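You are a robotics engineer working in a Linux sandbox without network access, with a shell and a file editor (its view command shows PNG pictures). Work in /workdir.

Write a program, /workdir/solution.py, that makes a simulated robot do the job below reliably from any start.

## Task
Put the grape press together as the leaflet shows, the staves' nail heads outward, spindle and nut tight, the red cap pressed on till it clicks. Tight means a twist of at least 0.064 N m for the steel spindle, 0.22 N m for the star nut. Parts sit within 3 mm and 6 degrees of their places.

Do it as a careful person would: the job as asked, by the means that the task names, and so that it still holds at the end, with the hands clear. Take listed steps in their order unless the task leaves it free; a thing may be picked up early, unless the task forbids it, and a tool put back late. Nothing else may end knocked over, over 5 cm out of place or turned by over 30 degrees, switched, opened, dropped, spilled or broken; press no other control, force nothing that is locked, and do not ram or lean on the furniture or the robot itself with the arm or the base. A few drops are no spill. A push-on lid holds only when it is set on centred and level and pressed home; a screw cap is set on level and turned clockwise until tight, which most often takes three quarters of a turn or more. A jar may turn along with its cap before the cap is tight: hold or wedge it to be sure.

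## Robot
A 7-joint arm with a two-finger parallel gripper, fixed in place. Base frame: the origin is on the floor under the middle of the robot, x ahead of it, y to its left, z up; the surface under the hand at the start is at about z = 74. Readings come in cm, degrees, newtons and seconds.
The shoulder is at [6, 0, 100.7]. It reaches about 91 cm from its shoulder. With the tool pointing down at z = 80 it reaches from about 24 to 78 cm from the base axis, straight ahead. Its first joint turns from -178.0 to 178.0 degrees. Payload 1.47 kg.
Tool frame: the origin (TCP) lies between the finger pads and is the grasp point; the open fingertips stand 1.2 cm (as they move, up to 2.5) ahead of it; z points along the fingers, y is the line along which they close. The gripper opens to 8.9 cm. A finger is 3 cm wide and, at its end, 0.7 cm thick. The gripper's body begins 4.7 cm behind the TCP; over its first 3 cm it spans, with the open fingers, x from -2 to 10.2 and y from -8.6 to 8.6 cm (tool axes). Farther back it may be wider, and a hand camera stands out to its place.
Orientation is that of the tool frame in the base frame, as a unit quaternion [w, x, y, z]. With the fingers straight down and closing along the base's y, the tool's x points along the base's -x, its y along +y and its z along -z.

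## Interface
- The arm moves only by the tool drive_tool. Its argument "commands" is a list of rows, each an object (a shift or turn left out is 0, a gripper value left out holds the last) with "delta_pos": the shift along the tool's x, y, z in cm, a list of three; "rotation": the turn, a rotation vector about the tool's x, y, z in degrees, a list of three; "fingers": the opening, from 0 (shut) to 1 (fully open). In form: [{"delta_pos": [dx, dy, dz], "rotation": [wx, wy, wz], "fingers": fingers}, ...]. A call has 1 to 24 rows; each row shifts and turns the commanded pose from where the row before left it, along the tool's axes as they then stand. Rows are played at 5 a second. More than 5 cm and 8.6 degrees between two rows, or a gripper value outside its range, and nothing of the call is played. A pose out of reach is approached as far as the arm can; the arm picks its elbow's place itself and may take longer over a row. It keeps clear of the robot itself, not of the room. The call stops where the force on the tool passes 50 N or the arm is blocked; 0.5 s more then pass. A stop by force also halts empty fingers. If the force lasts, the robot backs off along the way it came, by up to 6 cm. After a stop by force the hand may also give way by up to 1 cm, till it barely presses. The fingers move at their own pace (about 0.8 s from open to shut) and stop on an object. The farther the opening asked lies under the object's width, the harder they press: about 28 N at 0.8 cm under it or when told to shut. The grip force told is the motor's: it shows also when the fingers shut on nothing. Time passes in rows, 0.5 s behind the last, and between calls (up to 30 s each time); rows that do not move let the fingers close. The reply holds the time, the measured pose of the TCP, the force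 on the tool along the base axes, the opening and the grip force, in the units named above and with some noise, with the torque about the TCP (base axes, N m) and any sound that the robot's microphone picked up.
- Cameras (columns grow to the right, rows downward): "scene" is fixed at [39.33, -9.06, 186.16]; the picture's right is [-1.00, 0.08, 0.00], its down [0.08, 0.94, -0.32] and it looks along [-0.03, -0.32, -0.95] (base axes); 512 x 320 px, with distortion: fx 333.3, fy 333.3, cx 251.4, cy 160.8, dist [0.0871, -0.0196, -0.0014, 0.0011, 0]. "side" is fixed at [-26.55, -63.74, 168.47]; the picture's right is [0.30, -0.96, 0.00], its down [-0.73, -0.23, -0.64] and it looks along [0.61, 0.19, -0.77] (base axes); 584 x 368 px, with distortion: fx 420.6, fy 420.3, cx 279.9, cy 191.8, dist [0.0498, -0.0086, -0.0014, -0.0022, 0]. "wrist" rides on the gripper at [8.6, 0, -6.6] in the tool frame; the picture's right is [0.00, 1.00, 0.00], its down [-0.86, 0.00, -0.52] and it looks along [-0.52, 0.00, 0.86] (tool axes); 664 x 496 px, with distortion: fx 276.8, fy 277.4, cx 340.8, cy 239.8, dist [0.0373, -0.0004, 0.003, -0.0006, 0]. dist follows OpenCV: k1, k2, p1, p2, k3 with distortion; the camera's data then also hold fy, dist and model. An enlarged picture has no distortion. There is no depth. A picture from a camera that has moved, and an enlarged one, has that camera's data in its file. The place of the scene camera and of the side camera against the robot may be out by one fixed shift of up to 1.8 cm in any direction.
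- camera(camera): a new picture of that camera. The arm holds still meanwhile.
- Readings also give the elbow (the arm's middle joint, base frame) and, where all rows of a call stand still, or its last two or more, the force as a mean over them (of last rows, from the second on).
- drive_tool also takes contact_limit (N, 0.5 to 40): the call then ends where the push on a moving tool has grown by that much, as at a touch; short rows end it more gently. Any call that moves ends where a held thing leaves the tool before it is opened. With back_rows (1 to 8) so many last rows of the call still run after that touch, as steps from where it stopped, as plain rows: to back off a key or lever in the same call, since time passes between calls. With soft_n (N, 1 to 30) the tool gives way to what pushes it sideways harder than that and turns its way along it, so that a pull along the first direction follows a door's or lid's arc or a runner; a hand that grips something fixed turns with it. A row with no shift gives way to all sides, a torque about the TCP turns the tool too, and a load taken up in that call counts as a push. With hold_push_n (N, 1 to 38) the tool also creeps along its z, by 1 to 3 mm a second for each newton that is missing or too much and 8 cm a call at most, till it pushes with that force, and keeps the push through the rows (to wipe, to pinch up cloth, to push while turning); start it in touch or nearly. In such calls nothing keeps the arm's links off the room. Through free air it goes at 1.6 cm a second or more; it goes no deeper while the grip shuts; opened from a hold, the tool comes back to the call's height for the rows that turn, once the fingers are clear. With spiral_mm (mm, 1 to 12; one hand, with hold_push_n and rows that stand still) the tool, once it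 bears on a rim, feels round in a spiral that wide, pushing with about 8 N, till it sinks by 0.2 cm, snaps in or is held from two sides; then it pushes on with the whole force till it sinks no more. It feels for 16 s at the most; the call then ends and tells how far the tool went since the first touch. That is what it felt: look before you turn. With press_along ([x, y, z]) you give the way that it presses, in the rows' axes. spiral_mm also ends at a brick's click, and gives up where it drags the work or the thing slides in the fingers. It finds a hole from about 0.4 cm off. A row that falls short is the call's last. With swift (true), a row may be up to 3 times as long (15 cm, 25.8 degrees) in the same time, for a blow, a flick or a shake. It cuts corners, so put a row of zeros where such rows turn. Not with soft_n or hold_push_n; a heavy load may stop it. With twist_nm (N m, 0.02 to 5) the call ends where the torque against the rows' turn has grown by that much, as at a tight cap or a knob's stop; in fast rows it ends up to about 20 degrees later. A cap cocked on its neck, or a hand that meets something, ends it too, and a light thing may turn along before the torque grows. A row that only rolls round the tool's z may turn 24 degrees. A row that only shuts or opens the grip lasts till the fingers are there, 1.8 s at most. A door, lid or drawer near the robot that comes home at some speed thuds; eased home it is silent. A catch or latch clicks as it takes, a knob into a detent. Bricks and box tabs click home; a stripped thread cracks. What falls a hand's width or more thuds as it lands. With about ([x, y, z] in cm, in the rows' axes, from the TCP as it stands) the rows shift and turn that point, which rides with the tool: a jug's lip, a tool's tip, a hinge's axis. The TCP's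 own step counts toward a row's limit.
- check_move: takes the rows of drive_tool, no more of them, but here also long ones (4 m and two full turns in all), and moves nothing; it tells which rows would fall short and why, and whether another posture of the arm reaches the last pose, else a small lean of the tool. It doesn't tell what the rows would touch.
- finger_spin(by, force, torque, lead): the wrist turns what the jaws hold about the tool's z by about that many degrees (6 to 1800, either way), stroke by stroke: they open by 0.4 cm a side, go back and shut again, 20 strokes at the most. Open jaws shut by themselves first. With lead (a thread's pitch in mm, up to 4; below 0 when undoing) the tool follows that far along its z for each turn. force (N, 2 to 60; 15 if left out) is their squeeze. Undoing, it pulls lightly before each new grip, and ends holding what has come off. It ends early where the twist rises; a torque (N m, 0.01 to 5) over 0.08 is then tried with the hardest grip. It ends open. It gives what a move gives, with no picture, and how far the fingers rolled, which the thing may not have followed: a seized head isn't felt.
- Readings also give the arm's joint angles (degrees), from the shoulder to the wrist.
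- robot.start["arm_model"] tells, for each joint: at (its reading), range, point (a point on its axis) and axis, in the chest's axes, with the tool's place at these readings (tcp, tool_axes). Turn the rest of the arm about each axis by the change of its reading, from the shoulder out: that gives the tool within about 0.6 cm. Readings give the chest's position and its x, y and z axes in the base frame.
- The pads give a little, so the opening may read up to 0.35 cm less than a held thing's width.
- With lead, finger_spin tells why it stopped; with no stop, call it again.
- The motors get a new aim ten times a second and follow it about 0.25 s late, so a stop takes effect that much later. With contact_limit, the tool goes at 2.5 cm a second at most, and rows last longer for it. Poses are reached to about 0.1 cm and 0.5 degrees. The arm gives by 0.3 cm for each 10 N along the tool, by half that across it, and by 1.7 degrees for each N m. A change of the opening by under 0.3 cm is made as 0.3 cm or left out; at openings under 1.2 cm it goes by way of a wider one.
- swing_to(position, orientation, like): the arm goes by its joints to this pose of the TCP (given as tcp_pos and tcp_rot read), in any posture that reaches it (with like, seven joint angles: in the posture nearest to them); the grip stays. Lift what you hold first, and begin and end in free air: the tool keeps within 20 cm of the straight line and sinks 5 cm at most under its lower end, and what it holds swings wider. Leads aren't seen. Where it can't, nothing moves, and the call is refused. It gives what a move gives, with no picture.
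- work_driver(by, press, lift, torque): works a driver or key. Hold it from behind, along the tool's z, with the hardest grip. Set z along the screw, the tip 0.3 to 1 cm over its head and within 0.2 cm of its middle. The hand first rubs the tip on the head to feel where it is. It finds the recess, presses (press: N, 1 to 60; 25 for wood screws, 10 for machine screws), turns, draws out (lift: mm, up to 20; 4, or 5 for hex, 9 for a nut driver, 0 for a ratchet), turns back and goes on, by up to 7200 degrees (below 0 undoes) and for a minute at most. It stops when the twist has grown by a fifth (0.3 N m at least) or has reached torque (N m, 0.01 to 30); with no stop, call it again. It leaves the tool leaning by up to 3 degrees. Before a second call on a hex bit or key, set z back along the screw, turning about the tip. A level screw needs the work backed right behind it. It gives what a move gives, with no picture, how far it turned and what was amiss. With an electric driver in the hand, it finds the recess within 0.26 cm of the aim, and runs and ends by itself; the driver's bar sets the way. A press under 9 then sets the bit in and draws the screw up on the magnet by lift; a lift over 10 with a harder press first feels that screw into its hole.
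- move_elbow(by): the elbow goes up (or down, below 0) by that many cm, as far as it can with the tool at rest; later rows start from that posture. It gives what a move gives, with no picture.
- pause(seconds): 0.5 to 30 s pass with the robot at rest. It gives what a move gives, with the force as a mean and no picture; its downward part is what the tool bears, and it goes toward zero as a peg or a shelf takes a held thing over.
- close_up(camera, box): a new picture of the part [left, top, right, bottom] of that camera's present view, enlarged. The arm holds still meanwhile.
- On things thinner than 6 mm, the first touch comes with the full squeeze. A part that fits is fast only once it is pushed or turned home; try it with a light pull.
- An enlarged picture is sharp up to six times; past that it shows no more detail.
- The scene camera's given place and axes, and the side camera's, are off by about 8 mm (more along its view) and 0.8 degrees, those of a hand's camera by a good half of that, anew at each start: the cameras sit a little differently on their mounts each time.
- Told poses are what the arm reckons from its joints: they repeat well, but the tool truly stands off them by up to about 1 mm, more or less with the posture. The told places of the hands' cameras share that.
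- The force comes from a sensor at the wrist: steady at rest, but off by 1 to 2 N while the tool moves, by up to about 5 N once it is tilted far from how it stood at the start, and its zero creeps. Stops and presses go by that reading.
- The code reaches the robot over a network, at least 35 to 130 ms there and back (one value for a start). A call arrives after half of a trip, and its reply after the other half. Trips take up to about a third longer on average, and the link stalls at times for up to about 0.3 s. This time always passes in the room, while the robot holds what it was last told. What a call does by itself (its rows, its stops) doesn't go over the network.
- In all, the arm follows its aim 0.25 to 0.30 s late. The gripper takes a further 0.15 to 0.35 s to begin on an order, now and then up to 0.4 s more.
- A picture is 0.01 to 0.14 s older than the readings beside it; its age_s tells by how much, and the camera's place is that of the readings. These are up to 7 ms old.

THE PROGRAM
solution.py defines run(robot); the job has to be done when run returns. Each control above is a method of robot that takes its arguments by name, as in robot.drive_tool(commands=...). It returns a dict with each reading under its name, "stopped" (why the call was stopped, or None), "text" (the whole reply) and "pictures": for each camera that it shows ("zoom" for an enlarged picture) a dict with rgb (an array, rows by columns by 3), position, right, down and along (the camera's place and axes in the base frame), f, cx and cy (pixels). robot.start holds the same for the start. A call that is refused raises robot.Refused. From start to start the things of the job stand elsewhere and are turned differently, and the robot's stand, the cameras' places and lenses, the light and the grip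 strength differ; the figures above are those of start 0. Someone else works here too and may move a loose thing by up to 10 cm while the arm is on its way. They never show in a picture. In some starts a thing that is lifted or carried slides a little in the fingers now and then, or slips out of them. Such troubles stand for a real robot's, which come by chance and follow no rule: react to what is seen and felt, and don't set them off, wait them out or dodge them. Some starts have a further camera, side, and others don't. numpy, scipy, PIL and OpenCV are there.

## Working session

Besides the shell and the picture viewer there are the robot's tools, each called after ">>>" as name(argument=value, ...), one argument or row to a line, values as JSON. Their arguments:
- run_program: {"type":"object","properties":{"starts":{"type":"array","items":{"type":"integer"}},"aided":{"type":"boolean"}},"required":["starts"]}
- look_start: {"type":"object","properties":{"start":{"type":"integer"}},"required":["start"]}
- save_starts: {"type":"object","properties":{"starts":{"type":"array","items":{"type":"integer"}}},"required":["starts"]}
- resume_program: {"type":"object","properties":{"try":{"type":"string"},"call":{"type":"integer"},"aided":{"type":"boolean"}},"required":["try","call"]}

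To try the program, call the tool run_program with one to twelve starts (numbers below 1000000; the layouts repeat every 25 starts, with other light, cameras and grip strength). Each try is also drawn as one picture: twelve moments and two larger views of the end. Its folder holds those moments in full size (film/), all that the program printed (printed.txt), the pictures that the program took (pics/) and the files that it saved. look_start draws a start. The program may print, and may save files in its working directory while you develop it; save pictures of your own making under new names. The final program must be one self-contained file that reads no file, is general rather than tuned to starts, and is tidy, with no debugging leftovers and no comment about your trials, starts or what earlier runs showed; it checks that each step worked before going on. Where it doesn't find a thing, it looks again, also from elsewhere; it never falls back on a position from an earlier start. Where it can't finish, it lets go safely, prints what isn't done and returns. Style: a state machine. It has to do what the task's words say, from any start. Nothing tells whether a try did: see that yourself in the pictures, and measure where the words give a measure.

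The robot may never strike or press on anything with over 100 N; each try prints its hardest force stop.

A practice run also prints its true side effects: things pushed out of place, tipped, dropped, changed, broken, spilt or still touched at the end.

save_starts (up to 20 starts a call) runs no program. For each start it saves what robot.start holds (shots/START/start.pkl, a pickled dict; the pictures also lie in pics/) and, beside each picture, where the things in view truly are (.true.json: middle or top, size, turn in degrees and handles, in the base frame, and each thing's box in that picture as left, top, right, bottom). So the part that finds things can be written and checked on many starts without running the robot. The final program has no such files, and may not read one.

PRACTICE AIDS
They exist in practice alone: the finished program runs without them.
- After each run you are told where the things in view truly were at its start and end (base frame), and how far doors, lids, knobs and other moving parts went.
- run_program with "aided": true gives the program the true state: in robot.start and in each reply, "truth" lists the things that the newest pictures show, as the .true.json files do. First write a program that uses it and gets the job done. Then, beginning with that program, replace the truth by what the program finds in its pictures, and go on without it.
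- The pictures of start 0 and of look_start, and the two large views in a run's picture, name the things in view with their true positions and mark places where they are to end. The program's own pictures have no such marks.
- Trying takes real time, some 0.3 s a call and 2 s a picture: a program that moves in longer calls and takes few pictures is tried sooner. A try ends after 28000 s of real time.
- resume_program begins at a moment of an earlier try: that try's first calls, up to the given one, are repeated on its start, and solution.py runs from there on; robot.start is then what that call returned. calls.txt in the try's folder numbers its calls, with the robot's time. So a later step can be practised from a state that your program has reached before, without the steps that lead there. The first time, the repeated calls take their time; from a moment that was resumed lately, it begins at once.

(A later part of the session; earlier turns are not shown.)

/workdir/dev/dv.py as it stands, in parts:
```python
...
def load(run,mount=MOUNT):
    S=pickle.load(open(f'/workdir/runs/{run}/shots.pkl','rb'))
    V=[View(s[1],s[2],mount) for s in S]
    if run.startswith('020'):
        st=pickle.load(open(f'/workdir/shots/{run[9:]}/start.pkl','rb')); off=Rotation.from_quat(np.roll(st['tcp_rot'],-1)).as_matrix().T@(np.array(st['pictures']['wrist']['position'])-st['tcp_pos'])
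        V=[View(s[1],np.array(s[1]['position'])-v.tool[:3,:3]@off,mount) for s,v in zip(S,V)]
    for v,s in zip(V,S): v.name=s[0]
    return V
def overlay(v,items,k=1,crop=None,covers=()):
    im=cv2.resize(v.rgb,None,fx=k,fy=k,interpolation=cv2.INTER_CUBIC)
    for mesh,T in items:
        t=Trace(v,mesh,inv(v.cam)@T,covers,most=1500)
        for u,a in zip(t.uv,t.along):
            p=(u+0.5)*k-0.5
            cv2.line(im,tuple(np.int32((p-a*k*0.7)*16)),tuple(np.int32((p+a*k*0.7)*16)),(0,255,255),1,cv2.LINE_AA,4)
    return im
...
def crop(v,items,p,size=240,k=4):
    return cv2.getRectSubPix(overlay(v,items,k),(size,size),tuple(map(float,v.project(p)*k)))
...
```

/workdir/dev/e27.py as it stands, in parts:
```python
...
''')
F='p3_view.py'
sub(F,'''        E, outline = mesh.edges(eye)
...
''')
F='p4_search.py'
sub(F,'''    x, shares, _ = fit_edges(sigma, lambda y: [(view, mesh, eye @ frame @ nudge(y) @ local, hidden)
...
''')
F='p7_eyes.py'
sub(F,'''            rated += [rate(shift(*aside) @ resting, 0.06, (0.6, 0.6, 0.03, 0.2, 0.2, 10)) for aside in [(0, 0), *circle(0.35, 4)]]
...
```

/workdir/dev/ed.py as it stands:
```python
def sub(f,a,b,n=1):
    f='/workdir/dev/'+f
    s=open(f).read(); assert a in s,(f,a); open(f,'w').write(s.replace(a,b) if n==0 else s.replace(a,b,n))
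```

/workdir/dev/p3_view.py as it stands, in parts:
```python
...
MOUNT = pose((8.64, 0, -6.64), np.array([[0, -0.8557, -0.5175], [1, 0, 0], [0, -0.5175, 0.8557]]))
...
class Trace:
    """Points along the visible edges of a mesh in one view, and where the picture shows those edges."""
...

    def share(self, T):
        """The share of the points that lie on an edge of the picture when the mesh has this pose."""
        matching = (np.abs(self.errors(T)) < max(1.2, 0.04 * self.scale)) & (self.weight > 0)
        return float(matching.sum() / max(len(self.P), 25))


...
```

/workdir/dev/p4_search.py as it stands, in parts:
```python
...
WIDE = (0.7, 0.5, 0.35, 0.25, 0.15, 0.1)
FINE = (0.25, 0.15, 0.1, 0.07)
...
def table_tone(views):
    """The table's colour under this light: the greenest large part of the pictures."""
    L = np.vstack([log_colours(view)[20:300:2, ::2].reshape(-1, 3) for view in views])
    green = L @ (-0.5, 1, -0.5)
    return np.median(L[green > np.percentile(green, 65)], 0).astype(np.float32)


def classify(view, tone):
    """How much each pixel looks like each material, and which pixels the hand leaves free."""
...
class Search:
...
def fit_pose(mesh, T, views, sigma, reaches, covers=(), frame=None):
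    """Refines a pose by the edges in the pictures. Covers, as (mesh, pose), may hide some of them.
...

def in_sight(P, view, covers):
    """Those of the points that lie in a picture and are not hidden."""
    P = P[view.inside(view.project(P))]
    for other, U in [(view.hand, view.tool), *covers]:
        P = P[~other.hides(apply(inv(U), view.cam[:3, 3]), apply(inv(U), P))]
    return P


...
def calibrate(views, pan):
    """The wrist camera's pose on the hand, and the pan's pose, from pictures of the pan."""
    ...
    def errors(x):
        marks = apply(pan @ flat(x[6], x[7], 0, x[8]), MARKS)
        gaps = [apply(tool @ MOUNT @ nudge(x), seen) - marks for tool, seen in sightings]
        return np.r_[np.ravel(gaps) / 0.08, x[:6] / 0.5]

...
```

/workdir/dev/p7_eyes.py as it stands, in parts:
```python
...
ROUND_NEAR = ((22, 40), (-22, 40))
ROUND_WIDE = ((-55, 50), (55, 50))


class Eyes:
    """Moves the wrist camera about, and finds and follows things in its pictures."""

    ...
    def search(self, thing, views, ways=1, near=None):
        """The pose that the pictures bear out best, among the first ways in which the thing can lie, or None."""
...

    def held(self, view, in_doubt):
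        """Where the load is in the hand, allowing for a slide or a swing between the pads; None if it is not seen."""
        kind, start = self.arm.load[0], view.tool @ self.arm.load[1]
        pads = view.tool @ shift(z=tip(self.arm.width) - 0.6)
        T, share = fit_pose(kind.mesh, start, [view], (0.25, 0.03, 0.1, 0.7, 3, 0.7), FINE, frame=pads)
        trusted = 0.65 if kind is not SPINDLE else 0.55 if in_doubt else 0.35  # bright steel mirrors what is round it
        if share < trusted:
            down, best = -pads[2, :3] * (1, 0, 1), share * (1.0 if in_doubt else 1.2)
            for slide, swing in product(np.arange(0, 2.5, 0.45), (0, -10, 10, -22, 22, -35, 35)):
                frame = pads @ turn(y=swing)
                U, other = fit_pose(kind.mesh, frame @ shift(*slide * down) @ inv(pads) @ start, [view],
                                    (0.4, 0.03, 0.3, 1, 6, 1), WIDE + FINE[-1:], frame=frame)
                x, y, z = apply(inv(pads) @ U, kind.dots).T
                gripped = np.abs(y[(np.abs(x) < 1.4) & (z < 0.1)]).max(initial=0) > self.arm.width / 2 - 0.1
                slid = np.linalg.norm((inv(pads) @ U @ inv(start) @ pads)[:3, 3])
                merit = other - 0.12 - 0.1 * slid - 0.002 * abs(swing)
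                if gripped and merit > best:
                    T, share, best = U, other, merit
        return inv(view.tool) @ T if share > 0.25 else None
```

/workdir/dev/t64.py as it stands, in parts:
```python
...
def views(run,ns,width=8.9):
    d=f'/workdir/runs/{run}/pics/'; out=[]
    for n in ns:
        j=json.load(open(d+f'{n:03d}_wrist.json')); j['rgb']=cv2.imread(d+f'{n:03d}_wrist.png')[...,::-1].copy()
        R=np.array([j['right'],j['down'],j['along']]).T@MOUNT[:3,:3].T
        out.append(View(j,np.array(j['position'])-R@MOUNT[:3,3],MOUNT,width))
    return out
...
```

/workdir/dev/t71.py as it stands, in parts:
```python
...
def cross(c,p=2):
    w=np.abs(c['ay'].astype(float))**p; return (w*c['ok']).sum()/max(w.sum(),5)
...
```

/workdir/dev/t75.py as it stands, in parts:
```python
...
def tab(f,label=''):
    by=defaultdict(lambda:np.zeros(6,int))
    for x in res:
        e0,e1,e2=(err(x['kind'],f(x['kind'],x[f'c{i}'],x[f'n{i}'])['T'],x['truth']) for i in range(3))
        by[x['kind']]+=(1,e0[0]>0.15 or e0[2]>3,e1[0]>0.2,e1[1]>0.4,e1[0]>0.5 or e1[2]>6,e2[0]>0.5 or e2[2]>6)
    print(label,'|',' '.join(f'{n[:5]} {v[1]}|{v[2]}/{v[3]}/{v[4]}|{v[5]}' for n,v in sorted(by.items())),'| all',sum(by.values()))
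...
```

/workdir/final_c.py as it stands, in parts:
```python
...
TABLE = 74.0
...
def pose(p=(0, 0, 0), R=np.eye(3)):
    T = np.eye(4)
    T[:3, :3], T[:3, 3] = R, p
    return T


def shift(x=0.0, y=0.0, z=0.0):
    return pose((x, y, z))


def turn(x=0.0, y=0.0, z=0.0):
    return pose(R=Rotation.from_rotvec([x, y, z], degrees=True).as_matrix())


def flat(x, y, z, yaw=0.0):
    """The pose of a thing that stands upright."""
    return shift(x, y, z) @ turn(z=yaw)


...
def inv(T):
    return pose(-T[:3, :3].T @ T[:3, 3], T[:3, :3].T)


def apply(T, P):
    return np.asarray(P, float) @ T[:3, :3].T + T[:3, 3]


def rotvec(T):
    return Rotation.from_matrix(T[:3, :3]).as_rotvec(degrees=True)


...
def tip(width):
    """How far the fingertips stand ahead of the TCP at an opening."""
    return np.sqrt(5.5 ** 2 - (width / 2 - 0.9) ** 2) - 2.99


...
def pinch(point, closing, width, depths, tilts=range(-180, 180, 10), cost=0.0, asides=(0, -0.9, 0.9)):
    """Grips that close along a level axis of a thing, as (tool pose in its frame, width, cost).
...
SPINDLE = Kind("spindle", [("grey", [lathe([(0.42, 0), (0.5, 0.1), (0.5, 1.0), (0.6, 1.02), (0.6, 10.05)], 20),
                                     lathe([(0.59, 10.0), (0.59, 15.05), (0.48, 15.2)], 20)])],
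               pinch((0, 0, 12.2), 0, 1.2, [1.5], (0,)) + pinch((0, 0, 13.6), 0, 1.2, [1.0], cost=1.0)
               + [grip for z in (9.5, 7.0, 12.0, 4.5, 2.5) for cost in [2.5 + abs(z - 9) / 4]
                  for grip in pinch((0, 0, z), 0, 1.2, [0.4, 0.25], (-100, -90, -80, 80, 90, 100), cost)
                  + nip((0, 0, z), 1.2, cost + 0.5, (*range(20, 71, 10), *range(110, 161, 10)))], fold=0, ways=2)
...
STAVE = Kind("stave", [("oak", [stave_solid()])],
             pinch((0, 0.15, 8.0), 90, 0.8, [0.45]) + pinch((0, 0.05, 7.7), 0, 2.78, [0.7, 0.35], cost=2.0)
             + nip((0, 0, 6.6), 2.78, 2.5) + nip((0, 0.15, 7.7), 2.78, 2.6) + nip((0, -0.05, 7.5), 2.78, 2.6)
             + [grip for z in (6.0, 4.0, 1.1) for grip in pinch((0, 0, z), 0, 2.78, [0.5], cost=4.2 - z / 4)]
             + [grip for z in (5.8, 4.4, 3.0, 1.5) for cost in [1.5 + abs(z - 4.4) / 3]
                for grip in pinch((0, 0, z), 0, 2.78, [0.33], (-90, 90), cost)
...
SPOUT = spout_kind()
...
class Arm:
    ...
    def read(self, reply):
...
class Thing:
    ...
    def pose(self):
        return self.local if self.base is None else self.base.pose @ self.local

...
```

```bash
cd /workdir/dev && cat > t76.py <<'E'
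from t75 import *
for x in res:
    for k in ('c0','c1','c2','n0','n1','n2'):
        for c in x[k]: c['x']=cross(c); c['sl']=np.linalg.norm(c['D'][:3,3]); c['sw']=abs(rotvec(c['D'])[1])
def pick4(kind,C,N,mix,trusted,p):
    sc=lambda c:(1-mix)*c['share']+mix*c['x']
    best=sc(C[0]); b=C[0]
    if best<trusted:
        for c in N+C[1:]:
            m=sc(c)-p[0]-p[1]*c['sl']-p[2]*c['sw']**0.5
            if m>best and c['gripped']: best,b=m,c
    return b
if __name__=='__main__':
  for mix in (0.3,0.5):
    for tr in (0.65,0.72):
        for p in ((0.05,0.05,0.03),(0.05,0.05,0.045),(0.02,0.05,0.06),(0.05,0.1,0.04),(0.1,0.05,0.03),(0.0,0.05,0.045)):
            tab(lambda k,C,N:pick4(k,C,N,mix,tr,p),f'{mix} {tr} {p}')
E
python t76.py
```

```text
0.3 0.65 (0.05, 0.05, 0.03) | cap 0|4/1/0|1 cup 0|0/0/0|0 drain 0|0/1/0|0 hoop 0|0/1/0|1 press 0|0/2/0|2 spind 3|23/6/1|17 spout 0|3/2/2|11 star  1|0/2/0|2 stave 1|35/24/6|21 thrus 0|0/0/0|0 | all [350   5  65  39   9  55]
0.3 0.65 (0.05, 0.05, 0.045) | cap 0|2/1/0|1 cup 0|0/0/0|1 drain 0|0/1/0|0 hoop 0|0/1/0|1 press 0|0/2/0|4 spind 3|23/6/1|21 spout 0|4/2/2|18 star  1|0/2/0|2 stave 1|37/24/7|24 thrus 0|0/0/0|1 | all [350   5  66  39  10  73]
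0.3 0.65 (0.02, 0.05, 0.06) | cap 0|2/1/0|2 cup 0|0/0/0|1 drain 0|0/1/0|1 hoop 0|1/1/0|2 press 0|0/1/0|4 spind 3|23/6/1|26 spout 0|4/2/1|25 star  1|0/1/0|6 stave 1|37/24/7|31 thrus 0|0/0/0|1 | all [350   5  67  37   9  99]
0.3 0.65 (0.05, 0.1, 0.04) | cap 0|2/1/0|1 cup 0|0/0/0|1 drain 0|0/1/0|0 hoop 0|0/1/0|1 press 0|0/1/0|4 spind 3|23/8/1|24 spout 0|4/2/2|19 star  1|0/1/0|3 stave 1|37/24/7|26 thrus 0|0/0/0|1 | all [350   5  66  39  10  80]
0.3 0.65 (0.1, 0.05, 0.03) | cap 0|4/1/0|1 cup 0|0/0/0|1 drain 0|0/1/0|0 hoop 0|0/1/0|1 press 0|0/2/0|3 spind 3|23/7/1|20 spout 0|3/2/2|14 star  1|0/2/0|2 stave 1|35/24/6|21 thrus 0|0/0/0|0 | all [350   5  65  40   9  63]
0.3 0.65 (0.0, 0.05, 0.045) | cap 0|2/1/0|1 cup 0|0/0/0|1 drain 0|0/1/0|0 hoop 0|0/1/0|1 press 0|0/2/0|3 spind 3|23/6/1|21 spout 0|4/2/2|15 star  1|0/2/0|2 stave 1|37/24/7|23 thrus 0|0/0/0|0 | all [350   5  66  39  10  67]
0.3 0.72 (0.05, 0.05, 0.03) | cap 0|3/1/0|1 cup 0|0/0/0|0 drain 0|0/1/0|0 hoop 0|0/0/0|1 press 1|0/1/0|2 spind 8|23/6/1|17 spout 0|3/1/2|9 star  1|0/2/0|2 stave 3|29/10/5|21 thrus 0|0/0/0|0 | all [350  13  58  22   8  53]
0.3 0.72 (0.05, 0.05, 0.045) | cap 0|1/1/0|1 cup 0|0/0/0|1 drain 0|0/1/0|0 hoop 0|0/0/0|1 press 1|0/1/0|4 spind 6|23/6/1|21 spout 0|4/1/2|17 star  1|0/2/0|2 stave 3|32/11/6|24 thrus 0|0/0/0|1 | all [350  11  60  23   9  72]
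0.3 0.72 (0.02, 0.05, 0.06) | cap 0|1/1/0|2 cup 0|0/0/0|1 drain 0|0/1/0|1 hoop 0|1/0/0|2 press 1|0/0/0|4 spind 7|23/6/1|26 spout 0|4/1/1|25 star  1|0/1/0|6 stave 3|31/10/6|31 thrus 0|0/0/0|1 | all [350  12  60  20   8  99]
0.3 0.72 (0.05, 0.1, 0.04) | cap 0|2/1/0|1 cup 0|0/0/0|1 drain 0|0/1/0|0 hoop 0|0/0/0|1 press 1|0/1/0|4 spind 7|23/8/1|24 spout 0|4/1/2|18 star  1|0/1/0|3 stave 3|34/13/7|26 thrus 0|0/0/0|1 | all [350  12  63  26  10  79]
0.3 0.72 (0.1, 0.05, 0.03) | cap 0|4/1/0|1 cup 0|0/0/0|1 drain 0|0/1/0|0 hoop 0|0/0/0|1 press 0|0/2/0|3 spind 3|23/7/1|20 spout 0|3/1/2|13 star  1|0/2/0|2 stave 2|30/11/5|21 thrus 0|0/0/0|0 | all [350   6  60  25   8  62]
0.3 0.72 (0.0, 0.05, 0.045) | cap 0|1/1/0|1 cup 0|0/0/0|1 drain 0|0/1/0|0 hoop 0|0/0/0|1 press 1|0/1/0|3 spind 11|23/5/1|21 spout 0|4/1/2|14 star  1|0/2/0|2 stave 3|31/10/6|23 thrus 0|0/0/0|0 | all [350  16  59  21   9  66]
0.5 0.65 (0.05, 0.05, 0.03) | cap 0|3/1/0|1 cup 0|0/0/0|0 drain 0|0/1/0|0 hoop 0|0/1/0|1 press 0|0/2/0|3 spind 5|24/5/1|20 spout 0|3/2/2|11 star  1|0/2/0|2 stave 1|29/12/5|22 thrus 0|0/0/0|0 | all [350   7  59  26   8  60]
0.5 0.65 (0.05, 0.05, 0.045) | cap 0|3/1/0|1 cup 0|0/0/0|1 drain 0|0/1/0|0 hoop 0|1/1/0|1 press 0|0/2/0|4 spind 3|24/6/1|27 spout 0|3/2/2|17 star  1|1/1/1|2 stave 1|28/13/4|26 thrus 0|0/0/0|1 | all [350   5  60  27   8  80]
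0.5 0.65 (0.02, 0.05, 0.06) | cap 0|3/1/0|1 cup 0|0/0/0|1 drain 0|0/1/0|1 hoop 0|1/1/0|2 press 0|0/1/0|5 spind 3|25/6/2|34 spout 0|4/2/1|21 star  1|1/1/1|6 stave 1|30/12/6|31 thrus 0|0/0/0|1 | all [350   5  64  25  10 103]
0.5 0.65 (0.05, 0.1, 0.04) | cap 0|3/1/0|1 cup 0|0/0/0|1 drain 0|0/1/0|0 hoop 0|0/1/0|2 press 0|0/1/0|4 spind 4|24/7/1|26 spout 0|4/2/2|15 star  1|0/1/0|3 stave 1|28/13/5|30 thrus 0|0/0/0|1 | all [350   6  59  27   8  83]
0.5 0.65 (0.1, 0.05, 0.03) | cap 0|3/1/0|1 cup 0|0/0/0|1 drain 0|0/1/0|0 hoop 0|0/1/0|1 press 0|0/2/0|4 spind 4|24/6/1|22 spout 0|3/2/2|14 star  1|0/2/0|2 stave 1|29/13/5|24 thrus 0|0/0/0|0 | all [350   6  59  28   8  69]
0.5 0.65 (0.0, 0.05, 0.045) | cap 0|3/1/0|1 cup 0|0/0/0|1 drain 0|0/1/0|0 hoop 0|1/1/0|1 press 0|0/2/0|4 spind 5|24/5/1|25 spout 0|3/2/2|15 star  1|1/1/1|2 stave 1|28/12/4|26 thrus 0|0/0/0|1 | all [350   7  60  25   8  76]
0.5 0.72 (0.05, 0.05, 0.03) | cap 0|2/0/0|1 cup 0|0/0/0|0 drain 0|0/1/0|0 hoop 0|0/0/0|1 press 1|0/1/0|3 spind 9|24/5/1|20 spout 0|3/1/2|9 star  1|0/2/0|2 stave 5|26/7/6|21 thrus 0|0/0/0|0 | all [350  16  55  17   9  57]
0.5 0.72 (0.05, 0.05, 0.045) | cap 0|2/0/0|1 cup 0|0/0/0|1 drain 0|0/1/0|0 hoop 0|1/0/0|1 press 1|0/1/0|4 spind 7|24/6/1|27 spout 0|3/1/2|16 star  1|1/1/1|2 stave 5|25/8/5|26 thrus 0|0/0/0|1 | all [350  14  56  18   9  79]
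0.5 0.72 (0.02, 0.05, 0.06) | cap 0|2/0/0|1 cup 0|0/0/0|1 drain 0|0/1/0|1 hoop 0|1/0/0|2 press 1|0/0/0|5 spind 7|25/6/2|34 spout 0|4/1/1|21 star  1|1/1/1|6 stave 5|27/7/7|31 thrus 0|0/0/0|1 | all [350  14  60  16  11 103]
0.5 0.72 (0.05, 0.1, 0.04) | cap 0|3/1/0|1 cup 0|0/0/0|1 drain 0|0/1/0|0 hoop 0|0/0/0|2 press 1|0/0/0|4 spind 8|24/7/1|26 spout 0|4/1/2|14 star  1|0/1/0|3 stave 5|26/9/6|30 thrus 0|0/0/0|1 | all [350  15  57  20   9  82]
0.5 0.72 (0.1, 0.05, 0.03) | cap 0|2/0/0|1 cup 0|0/0/0|1 drain 0|0/1/0|0 hoop 0|0/0/0|1 press 0|0/2/0|4 spind 4|24/6/1|22 spout 0|3/1/2|13 star  1|0/2/0|2 stave 5|27/9/6|23 thrus 0|0/0/0|0 | all [350  10  56  21   9  67]
0.5 0.72 (0.0, 0.05, 0.045) | cap 0|2/0/0|1 cup 0|0/0/0|1 drain 0|0/1/0|0 hoop 0|1/0/0|1 press 1|0/1/0|4 spind 11|24/5/1|25 spout 0|3/1/2|14 star  1|1/1/1|2 stave 5|25/7/5|25 thrus 0|0/0/0|1 | all [350  18  56  16   9  74]
```

```bash
cd /workdir/dev && python - <<'E'
from ed import sub
s=open('p7_eyes.py').read()
i=s.index('    def held(self')
tail=s[s.index('        return inv(view.tool) @ T if share > 0.25 else None'):]
s=s[:i]+'''    def held(self, view, in_doubt):
        """Where the load is in the hand, allowing for a slide or a swing between the pads; None if it is not seen."""
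        kind, start = self.arm.load[0], view.tool @ self.arm.load[1]
        pads = view.tool @ shift(z=tip(self.arm.width) - 0.6)
        down = -pads[2, :3] * (1, 0, 1)

        def fit(slide, swing, sigma, reaches):
            frame = pads @ turn(y=swing)
            guess = frame @ shift(*slide * down) @ inv(pads) @ start
            T, share = fit_pose(kind.mesh, guess, [view], sigma, reaches, frame=frame)
            return T, 0.6 * share + 0.4 * cross_share(kind.mesh, T, view)

        T, best = fit(0, 0, (0.25, 0.03, 0.1, 0.7, 3, 0.7), FINE)
        trusted = 0.67 if kind is not SPINDLE else 0.55 if in_doubt else 0.35  # bright steel mirrors what is round it
        for U, share in [fit(*slip) for slip in SLIPS if best < trusted]:
            x, y, z = apply(inv(pads) @ U, kind.dots).T
            gripped = np.abs(y[(np.abs(x) < 1.4) & (z < 0.1)]).max(initial=0) > self.arm.width / 2 - 0.1
            change = inv(pads) @ U @ inv(start) @ pads
            merit = share - 0.05 - 0.05 * np.linalg.norm(change[:3, 3]) - 0.03 * np.sqrt(abs(rotvec(change)[1]))
            if gripped and merit > best:
                T, best = U, merit
        return inv(view.tool) @ T if best > 0.22 else None
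'''+tail.split('\n',1)[1]
s=s.replace('''ROUND_WIDE = ((-55, 50), (55, 50))
''','''ROUND_WIDE = ((-55, 50), (55, 50))
SLIPS = [*product(np.arange(0, 1.3, 0.25), (0, -3, 3, -6, 6), [(0.15, 0.03, 0.2, 0.7, 2, 0.7)], [FINE]),
         *product(np.arange(0, 2.5, 0.45), (0, -10, 10, -22, 22, -35, 35), [(0.4, 0.03, 0.3, 1, 6, 1)],
                  [WIDE + FINE[-1:]])]
''')
open('p7_eyes.py','w').write(s)
sub('p3_view.py','''    def share(self, T):
        """The share of the points that lie on an edge of the picture when the mesh has this pose."""
        matching = (np.abs(self.errors(T)) < max(1.2, 0.04 * self.scale)) & (self.weight > 0)
        return float(matching.sum() / max(len(self.P), 25))
''','''    def matching(self, T):
        """Which of the points lie on an edge of the picture when the mesh has this pose."""
        return (np.abs(self.errors(T)) < max(1.2, 0.04 * self.scale)) & (self.weight > 0)

    def share(self, T):
        return float(self.matching(T).sum() / max(len(self.P), 25))
''')
sub('p4_search.py','''def in_sight(P, view, covers):''','''def cross_share(mesh, T, view):
    """The share of a held thing's crosswise edges that a picture bears out. Only these move much as it slides."""
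    eye = inv(view.cam)
    trace = Trace(view, mesh, eye @ T, [(view.hand, eye @ view.tool)]).search(FINE[-1])
    crosswise = trace.across[:, 1] ** 2
    return float(crosswise @ trace.matching(eye @ T) / max(crosswise.sum(), 5))


def in_sight(P, view, covers):''')
E
cat > t77.py <<'E'
from t64 import *
from types import SimpleNamespace as NS
def go(run,pan0,kind,G,width,ns,dz,crop):
    al=sorted(int(os.path.basename(f).split('_')[0]) for f in glob.glob(f'/workdir/runs/{run}/pics/*_wrist.png'))
    V=views(run,al[1:7])
    for v in V: v.tool=shift(z=-dz)@v.tool; v.cam=v.tool@MOUNT
    tone=table_tone(V[:3]); V=[classify(v,tone) for v in V]
    m,pan=calibrate(V,pan0); print((inv(MOUNT)@m)[:3,3])
    v=views(run,ns[:1],width)[0]; v.cam=v.tool@m
    g=max(G,key=lambda g:fit_pose(kind.mesh,v.tool@inv(g),[v],(0.25, 0.03, 0.1, 0.7, 3, 0.7), FINE, frame=v.tool)[1])
    arm=NS(load=(kind,inv(g)),width=width); eyes=Eyes(arm,None); ims=[]; pads=shift(z=tip(width)-.6)
    for k,n in enumerate(ns):
        v=views(run,[n],width)[0]; v.cam=v.tool@m
        L=eyes.held(v,k>=2)
        if L is not None: arm.load=kind,L
        D=inv(pads)@arm.load[1]@g@pads; print(n,L is None,D[:3,3].round(2),rotvec(D).round(1))
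        ims.append(overlay(v,[(kind.mesh,v.tool@arm.load[1])],4)[crop[0]*4:crop[1]*4,crop[2]*4:crop[3]*4])
    return np.hstack(ims)
a=go('048_start324',flat(53.1,37.1,TABLE,-50),STAVE,[g[0] for g in pinch((0, 0.15, 8.0), 90, 0.8, [0.45],(0,),asides=(0,))],0.62,(255,261,268,274,280,286,293,299),-0.25,(190,360,310,370))
b=go('047_start299',flat(53.05,37.05,TABLE,-50),SPOUT,[g[0] for g in pinch((1.9,0,0.75),90,2.5,[0.7],(0,),asides=(0,)) if g[0][0,0]>0],2.3,(734,740,746,777),0,(210,360,280,400))
cv2.imwrite('/workdir/tmp/m.png',np.vstack([a,b])[...,::-1])
E
python t77.py
```

```text
[ 0.096 -0.393  0.451]
255 False [0.03 0.   0.48] [-0.2  3.3  0. ]
261 False [-0.04  0.01  0.47] [-0.4  3.2  0.1]
268 False [-0.52  0.01  0.75] [ -0.5 -29.8  -0.1]
274 False [-0.52  0.01  0.75] [ -0.6 -29.7  -0.1]
280 False [-0.53  0.01  0.74] [ -0.6 -29.7  -0.2]
286 False [-0.53  0.01  0.74] [ -0.7 -29.8  -0.2]
293 False [-0.51  0.01  0.74] [ -0.7 -29.8  -0.2]
299 False [-0.51  0.01  0.74] [ -0.6 -29.9  -0.2]
[-0.443  0.225 -0.825]
734 False [0.1  0.01 0.74] [-0.   3.5 -0.2]
740 False [0.12 0.01 0.63] [-0.   5.4 -0.2]
746 False [0.11 0.02 0.63] [-0.1  5.1 -0.3]
777 False [0.11 0.02 0.63] [-0.1  5.3 -0.3]
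```

View /workdir/tmp/m.png

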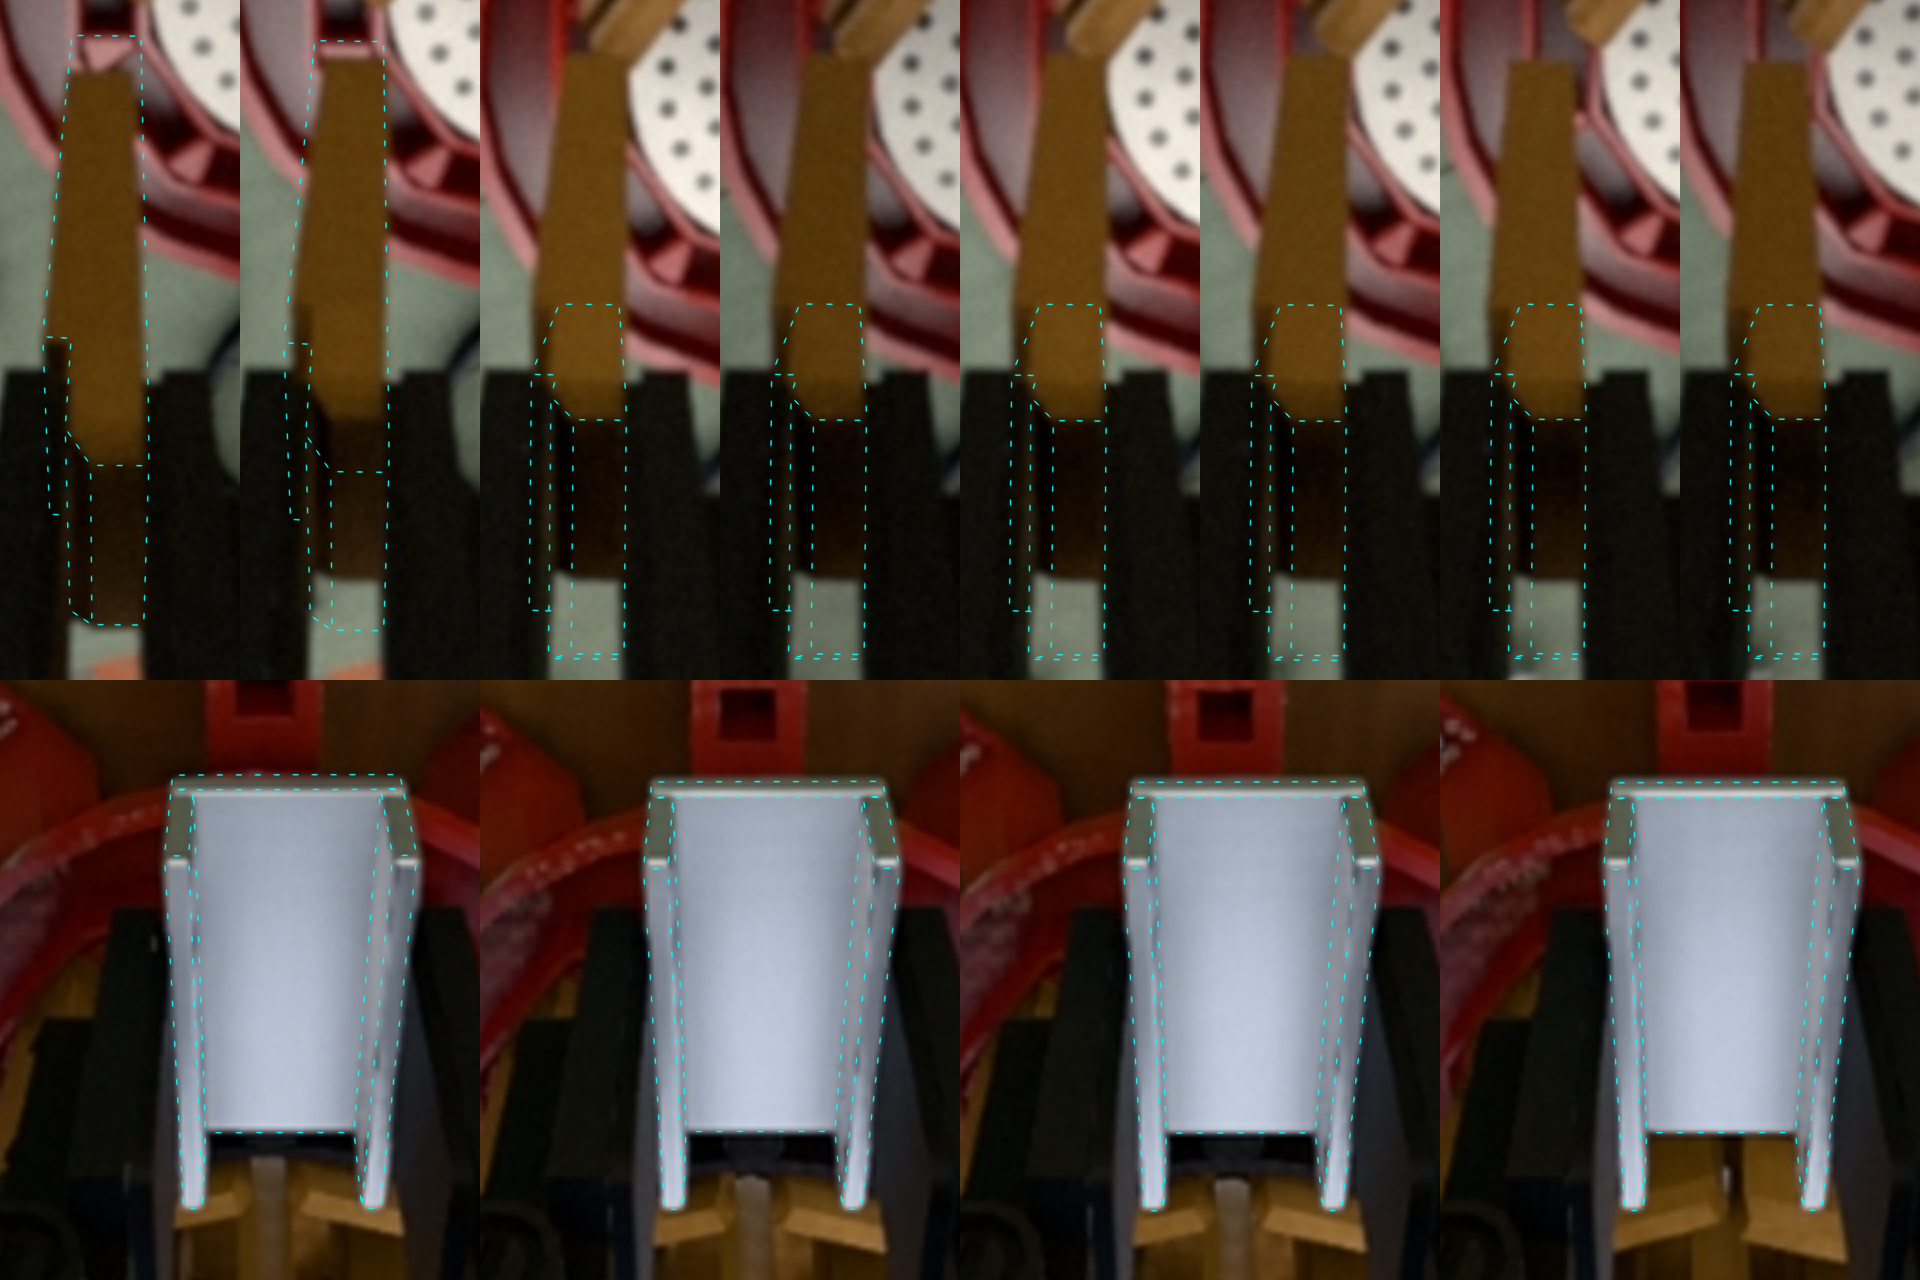

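```bash
cd /workdir/dev && sed -i 's/,-0.25,(190/,0.25,(190/' t77.py && python t77.py && cat > t78.py <<'E'
from t76 import *
def setx(pw,ps):
    for x in res:
        for k in ('c0','c1','c2','n0','n1','n2'):
            for c in x[k]:
                w=c['ay'].astype(float)**2; s=c['w'].astype(float)
                c['x']=(w*c['ok']*s**pw).sum()/max(w.sum(),5)
                c.setdefault('share0',c['share']); c['share']=c['share0'] if not ps else (c['ok']*s**ps).sum()/max(len(s),25)
for pw,ps in ((0,0),(0.5,0),(1,0),(0.5,0.5),(1,1)):
    setx(pw,ps)
    print(pw,ps,{k:np.percentile([0.6*x['c0'][0]['share']+0.4*x['c0'][0]['x'] for x in res if x['kind']==k],(10,50)).round(2).tolist() for k in ('stave','spindle','spout','star nut','hoop','pressing board')})
    for mix in (0.4,0.6):
        for tr in (0.6,0.67):
            for p in ((0.05,0.05,0.03),(0.04,0.04,0.02)): tab(lambda k,C,N:pick4(k,C,N,mix,tr,p),f'  {mix} {tr} {p[2]}')
E
python t78.py
```

```text
[ 0.135 -0.114 -0.01 ]
255 False [-0.06  0.    0.01] [ 0.1 -0.3 -0. ]
261 False [-0.13  0.01  0.77] [-0.5  1.6  0.1]
268 False [-0.16  0.02  0.78] [-0.9  1.   0.2]
274 False [-0.18  0.03  0.79] [-1.2  0.6  0.2]
280 False [-0.2   0.03  0.8 ] [-1.3  0.4  0.1]
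286 False [-0.22  0.03  0.81] [-1.4  0.2  0.1]
293 False [-0.22  0.02  0.81] [-1.4 -0.6  0. ]
299 False [-0.22  0.02  0.82] [-1.3 -0.7 -0. ]
[-0.443  0.225 -0.825]
734 False [0.1  0.01 0.74] [-0.   3.5 -0.2]
740 False [0.12 0.01 0.63] [-0.   5.4 -0.2]
746 False [0.11 0.02 0.63] [-0.1  5.1 -0.3]
777 False [0.11 0.02 0.63] [-0.1  5.3 -0.3]
0 0 {'stave': [0.7, 0.84], 'spindle': [0.63, 0.7], 'spout': [0.72, 0.77], 'star nut': [0.56, 0.79], 'hoop': [0.83, 0.9], 'pressing board': [0.73, 0.8]}
  0.4 0.6 0.03 | cap 0|2/1/0|1 cup 0|0/0/0|0 drain 0|0/1/0|0 hoop 0|0/1/0|1 press 0|1/4/0|3 spind 2|25/7/1|18 spout 0|3/5/2|11 star  1|0/2/0|2 stave 1|36/26/7|26 thrus 0|0/0/0|0 | all [350   4  67  47  10  62]
  0.4 0.6 0.02 | cap 0|4/1/0|1 cup 0|0/0/0|0 drain 0|0/1/0|0 hoop 0|0/1/0|1 press 0|1/4/0|3 spind 3|25/7/1|16 spout 0|3/5/2|6 star  1|0/2/0|2 stave 0|36/25/7|23 thrus 0|0/0/0|0 | all [350   4  69  46  10  52]
  0.4 0.67 0.03 | cap 0|2/1/0|1 cup 0|0/0/0|0 drain 0|0/1/0|0 hoop 0|0/0/0|1 press 1|0/2/0|3 spind 6|24/6/1|18 spout 0|3/2/2|11 star  1|0/2/0|2 stave 2|30/14/6|22 thrus 0|0/0/0|0 | all [350  10  59  28   9  58]
  0.4 0.67 0.02 | cap 0|4/1/0|1 cup 0|0/0/0|0 drain 0|0/1/0|0 hoop 0|0/0/0|0 press 1|0/2/0|2 spind 8|25/3/2|15 spout 0|3/2/2|6 star  1|0/2/0|2 stave 1|30/13/6|19 thrus 0|0/0/0|0 | all [350  11  62  24  10  45]
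  0.6 0.6 0.03 | cap 0|3/1/0|1 cup 0|0/0/0|0 drain 0|0/2/0|0 hoop 0|0/1/0|1 press 0|2/5/0|4 spind 3|24/6/1|23 spout 0|3/5/2|14 star  1|0/2/0|2 stave 0|35/15/9|28 thrus 0|0/0/0|0 | all [350   4  67  37  12  73]
  0.6 0.6 0.02 | cap 0|4/1/0|1 cup 0|0/0/0|0 drain 0|0/2/0|0 hoop 0|0/1/0|1 press 0|3/6/1|4 spind 3|24/7/1|19 spout 0|3/5/2|14 star  1|1/2/1|2 stave 1|35/15/9|25 thrus 0|0/0/0|0 | all [350   5  70  39  14  66]
  0.6 0.67 0.03 | cap 0|3/1/0|1 cup 0|0/0/0|0 drain 0|0/1/0|0 hoop 0|0/0/0|1 press 1|0/2/0|4 spind 9|24/5/1|23 spout 0|3/2/2|13 star  1|0/2/0|2 stave 3|32/9/8|24 thrus 0|0/0/0|0 | all [350  14  62  22  11  68]
  0.6 0.67 0.02 | cap 0|4/1/0|1 cup 0|0/0/0|0 drain 0|0/1/0|0 hoop 0|0/0/0|0 press 1|1/3/1|4 spind 11|25/4/2|18 spout 0|3/2/2|13 star  1|1/2/1|2 stave 4|32/9/8|21 thrus 0|0/0/0|0 | all [350  17  66  22  14  59]
0.5 0 {'stave': [0.69, 0.84], 'spindle': [0.62, 0.69], 'spout': [0.71, 0.76], 'star nut': [0.56, 0.77], 'hoop': [0.82, 0.89], 'pressing board': [0.72, 0.78]}
  0.4 0.6 0.03 | cap 0|2/1/0|1 cup 0|0/0/0|0 drain 0|0/1/0|0 hoop 0|0/1/0|0 press 0|1/4/0|3 spind 2|24/6/1|18 spout 0|3/4/2|8 star  1|0/2/0|2 stave 0|34/21/7|21 thrus 0|0/0/0|0 | all [350   3  64  40  10  53]
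  0.4 0.6 0.02 | cap 0|4/1/0|1 cup 0|0/0/0|0 drain 0|0/1/0|0 hoop 0|0/1/0|0 press 0|1/4/0|2 spind 3|24/7/1|16 spout 0|3/4/2|5 star  1|0/2/0|2 stave 0|34/21/7|21 thrus 0|0/0/0|0 | all [350   4  66  41  10  47]
  0.4 0.67 0.03 | cap 0|1/1/0|1 cup 0|0/0/0|0 drain 0|0/1/0|0 hoop 0|0/0/0|0 press 1|0/1/0|3 spind 7|24/5/1|18 spout 0|3/1/2|7 star  1|0/2/0|2 stave 1|28/9/6|19 thrus 0|0/0/0|0 | all [350  10  56  20   9  50]
  0.4 0.67 0.02 | cap 0|3/1/0|1 cup 0|0/0/0|0 drain 0|0/1/0|0 hoop 0|0/0/0|0 press 1|0/1/0|1 spind 9|25/4/2|16 spout 0|3/1/2|4 star  1|0/2/0|2 stave 1|28/9/5|19 thrus 0|0/0/0|0 | all [350  12  59  19   9  43]
  0.6 0.6 0.03 | cap 0|3/1/0|1 cup 0|0/0/0|0 drain 0|0/1/0|0 hoop 0|0/0/0|0 press 0|4/5/1|4 spind 4|24/7/1|21 spout 0|3/4/2|13 star  1|0/2/0|2 stave 1|30/12/8|21 thrus 0|0/0/0|0 | all [350   6  64  32  12  62]
  0.6 0.6 0.02 | cap 0|3/1/0|1 cup 0|0/0/0|0 drain 0|0/1/0|0 hoop 0|0/0/0|0 press 0|3/7/2|4 spind 4|24/7/1|19 spout 0|3/4/2|10 star  1|0/2/0|2 stave 1|31/12/9|21 thrus 0|0/0/0|0 | all [350   6  64  34  14  57]
  0.6 0.67 0.03 | cap 0|2/0/0|1 cup 0|0/0/0|0 drain 0|0/1/0|0 hoop 0|0/0/0|0 press 1|2/1/1|4 spind 9|25/5/1|20 spout 0|3/2/2|12 star  1|0/2/0|2 stave 4|26/6/7|20 thrus 0|0/0/0|0 | all [350  15  58  17  11  59]
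  0.6 0.67 0.02 | cap 0|2/0/0|1 cup 0|0/0/0|0 drain 0|0/1/0|0 hoop 0|0/0/0|0 press 1|1/3/2|4 spind 12|25/4/2|18 spout 0|3/2/2|9 star  1|0/2/0|2 stave 4|27/6/8|20 thrus 0|0/0/0|0 | all [350  18  58  18  14  54]
1 0 {'stave': [0.69, 0.83], 'spindle': [0.61, 0.69], 'spout': [0.7, 0.75], 'star nut': [0.55, 0.77], 'hoop': [0.81, 0.88], 'pressing board': [0.7, 0.78]}
  0.4 0.6 0.03 | cap 0|2/1/0|1 cup 0|0/0/0|0 drain 0|0/1/0|0 hoop 0|0/0/0|0 press 0|1/4/0|3 spind 2|23/6/1|18 spout 0|3/3/2|7 star  1|0/2/0|2 stave 0|35/21/7|19 thrus 0|0/0/0|0 | all [350   3  64  38  10  50]
  0.4 0.6 0.02 | cap 0|3/1/0|1 cup 0|0/0/0|0 drain 0|0/1/0|0 hoop 0|0/0/0|0 press 0|1/4/0|2 spind 3|24/7/1|15 spout 0|3/3/2|5 star  1|0/1/0|2 stave 0|35/21/7|19 thrus 0|0/0/0|0 | all [350   4  66  38  10  44]
  0.4 0.67 0.03 | cap 0|1/1/0|1 cup 0|0/0/0|0 drain 0|0/1/0|0 hoop 0|0/0/0|0 press 1|0/1/0|3 spind 6|24/4/1|18 spout 0|3/1/2|5 star  1|0/2/0|2 stave 1|26/7/5|18 thrus 0|0/0/0|0 | all [350   9  54  17   8  47]
  0.4 0.67 0.02 | cap 0|2/1/0|1 cup 0|0/0/0|0 drain 0|0/1/0|0 hoop 0|0/0/0|0 press 1|0/1/0|2 spind 9|25/4/2|15 spout 0|3/1/2|3 star  1|0/1/0|2 stave 1|26/7/5|18 thrus 0|0/0/0|0 | all [350  12  56  16   9  41]
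  0.6 0.6 0.03 | cap 0|3/1/0|1 cup 0|0/0/0|0 drain 0|0/1/0|0 hoop 0|0/0/0|0 press 0|2/5/1|5 spind 3|26/5/1|20 spout 0|3/2/2|13 star  1|0/2/0|2 stave 1|25/9/6|23 thrus 0|0/0/0|0 | all [350   5  59  25  10  64]
  0.6 0.6 0.02 | cap 0|3/1/0|1 cup 0|0/0/0|0 drain 0|0/1/0|0 hoop 0|0/0/0|0 press 0|2/6/2|4 spind 5|26/5/1|18 spout 0|3/2/2|8 star  1|0/1/0|2 stave 1|26/9/6|21 thrus 0|0/0/0|0 | all [350   7  60  25  11  54]
  0.6 0.67 0.03 | cap 0|2/0/0|1 cup 0|0/0/0|0 drain 0|0/1/0|0 hoop 0|0/0/0|0 press 1|1/2/1|5 spind 8|26/5/1|20 spout 0|3/1/2|10 star  1|0/2/0|2 stave 4|23/5/6|22 thrus 0|0/0/0|0 | all [350  14  55  16  10  60]
  0.6 0.67 0.02 | cap 0|2/0/0|1 cup 0|0/0/0|0 drain 0|0/1/0|0 hoop 0|0/0/0|0 press 1|1/3/2|4 spind 12|26/4/2|18 spout 0|3/1/2|5 star  1|0/1/0|2 stave 4|24/5/6|19 thrus 0|0/0/0|0 | all [350  18  56  15  12  49]
0.5 0.5 {'stave': [0.68, 0.83], 'spindle': [0.6, 0.67], 'spout': [0.69, 0.74], 'star nut': [0.54, 0.74], 'hoop': [0.81, 0.87], 'pressing board': [0.69, 0.77]}
  0.4 0.6 0.03 | cap 0|3/1/0|1 cup 0|0/0/0|0 drain 0|0/1/0|0 hoop 0|0/0/0|0 press 0|1/4/0|2 spind 3|24/6/1|19 spout 0|3/3/2|8 star  1|0/2/0|2 stave 0|33/18/7|20 thrus 0|0/0/0|0 | all [350   4  64  35  10  52]
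  0.4 0.6 0.02 | cap 0|4/1/0|1 cup 0|0/0/0|0 drain 0|0/1/0|0 hoop 0|0/0/0|0 press 0|1/4/0|2 spind 3|25/6/1|14 spout 0|3/3/2|5 star  1|0/1/0|1 stave 0|33/18/7|21 thrus 0|0/0/0|0 | all [350   4  66  34  10  44]
  0.4 0.67 0.03 | cap 0|2/1/0|1 cup 0|0/0/0|0 drain 0|0/1/0|0 hoop 0|0/0/0|0 press 1|0/1/0|2 spind 9|24/5/1|19 spout 0|3/1/2|6 star  1|0/2/0|2 stave 2|26/8/5|19 thrus 0|0/0/0|0 | all [350  13  55  19   8  49]
  0.4 0.67 0.02 | cap 0|3/1/0|1 cup 0|0/0/0|0 drain 0|0/1/0|0 hoop 0|0/0/0|0 press 1|0/1/0|1 spind 10|25/5/1|14 spout 0|3/1/2|3 star  1|0/1/0|1 stave 2|26/8/5|20 thrus 0|0/0/0|0 | all [350  14  57  18   8  40]
  0.6 0.6 0.03 | cap 0|3/1/0|1 cup 0|0/0/0|0 drain 0|0/1/0|0 hoop 0|0/0/0|0 press 0|2/5/1|5 spind 4|26/5/1|20 spout 0|3/3/2|13 star  1|0/2/0|2 stave 2|28/11/7|21 thrus 0|0/0/0|0 | all [350   7  62  28  11  62]
  0.6 0.6 0.02 | cap 0|4/1/0|1 cup 0|0/0/0|0 drain 0|0/1/0|0 hoop 0|0/0/0|0 press 0|2/6/2|4 spind 5|26/5/1|19 spout 0|3/3/2|9 star  1|0/1/0|1 stave 2|27/11/7|21 thrus 0|0/0/0|0 | all [350   8  62  28  12  55]
  0.6 0.67 0.03 | cap 0|2/0/0|1 cup 0|0/0/0|0 drain 0|0/1/0|0 hoop 0|0/0/0|0 press 1|1/2/1|5 spind 9|26/5/1|20 spout 0|3/1/2|10 star  1|0/2/0|2 stave 4|26/6/7|20 thrus 0|0/0/0|0 | all [350  15  58  17  11  58]
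  0.6 0.67 0.02 | cap 0|3/0/0|1 cup 0|0/0/0|0 drain 0|0/1/0|0 hoop 0|0/0/0|0 press 1|1/3/2|4 spind 11|26/4/2|19 spout 0|3/1/2|6 star  1|0/1/0|1 stave 4|25/6/7|19 thrus 0|0/0/0|0 | all [350  17  58  16  13  50]
1 1 {'stave': [0.67, 0.82], 'spindle': [0.55, 0.66], 'spout': [0.66, 0.72], 'star nut': [0.52, 0.71], 'hoop': [0.78, 0.85], 'pressing board': [0.66, 0.75]}
  0.4 0.6 0.03 | cap 0|3/1/0|1 cup 0|0/0/0|0 drain 0|0/1/0|0 hoop 0|0/0/0|0 press 0|0/3/1|3 spind 4|25/5/1|19 spout 0|3/2/2|5 star  1|0/1/0|2 stave 0|29/14/8|19 thrus 0|0/0/0|0 | all [350   5  60  27  12  49]
  0.4 0.6 0.02 | cap 0|3/1/0|1 cup 0|0/0/0|0 drain 0|0/1/0|0 hoop 0|0/0/0|0 press 0|1/3/1|3 spind 5|25/5/1|15 spout 0|3/2/2|4 star  1|0/1/0|1 stave 0|28/14/8|17 thrus 0|0/0/0|0 | all [350   6  60  27  12  41]
  0.4 0.67 0.03 | cap 0|2/1/0|1 cup 0|0/0/0|0 drain 0|0/1/0|0 hoop 0|0/0/0|0 press 1|0/2/1|3 spind 8|25/5/1|19 spout 0|3/1/2|3 star  1|0/1/0|2 stave 2|23/6/5|19 thrus 0|0/0/0|0 | all [350  12  53  17   9  47]
  0.4 0.67 0.02 | cap 0|2/1/0|1 cup 0|0/0/0|0 drain 0|0/1/0|0 hoop 0|0/0/0|0 press 1|1/2/1|3 spind 10|25/5/1|15 spout 0|3/1/2|2 star  1|0/1/0|1 stave 2|22/6/5|17 thrus 0|0/0/0|0 | all [350  14  53  17   9  39]
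  0.6 0.6 0.03 | cap 0|3/1/0|1 cup 0|0/0/0|0 drain 0|0/1/0|0 hoop 0|0/0/0|0 press 1|2/4/1|4 spind 4|25/5/1|20 spout 0|3/2/2|11 star  1|0/1/0|2 stave 2|24/9/6|22 thrus 0|0/0/0|0 | all [350   8  57  23  10  60]
  0.6 0.6 0.02 | cap 0|3/1/0|1 cup 0|0/0/0|0 drain 0|0/1/0|0 hoop 0|0/0/0|0 press 1|2/5/2|4 spind 5|25/5/1|18 spout 0|3/2/2|9 star  1|0/1/0|1 stave 2|25/9/6|22 thrus 0|0/0/0|0 | all [350   9  58  24  11  55]
  0.6 0.67 0.03 | cap 0|2/0/0|1 cup 0|0/0/0|0 drain 0|0/1/0|0 hoop 0|0/0/0|0 press 1|1/2/1|4 spind 8|25/5/1|20 spout 0|3/1/2|8 star  1|0/1/0|2 stave 4|21/4/6|21 thrus 0|0/0/0|0 | all [350  14  52  14  10  56]
  0.6 0.67 0.02 | cap 0|2/1/0|1 cup 0|0/0/0|0 drain 0|0/1/0|0 hoop 0|0/0/0|0 press 1|1/3/2|4 spind 10|25/4/2|18 spout 0|3/1/2|6 star  1|0/1/0|1 stave 4|22/4/6|20 thrus 0|0/0/0|0 | all [350  16  53  15  12  50]
```

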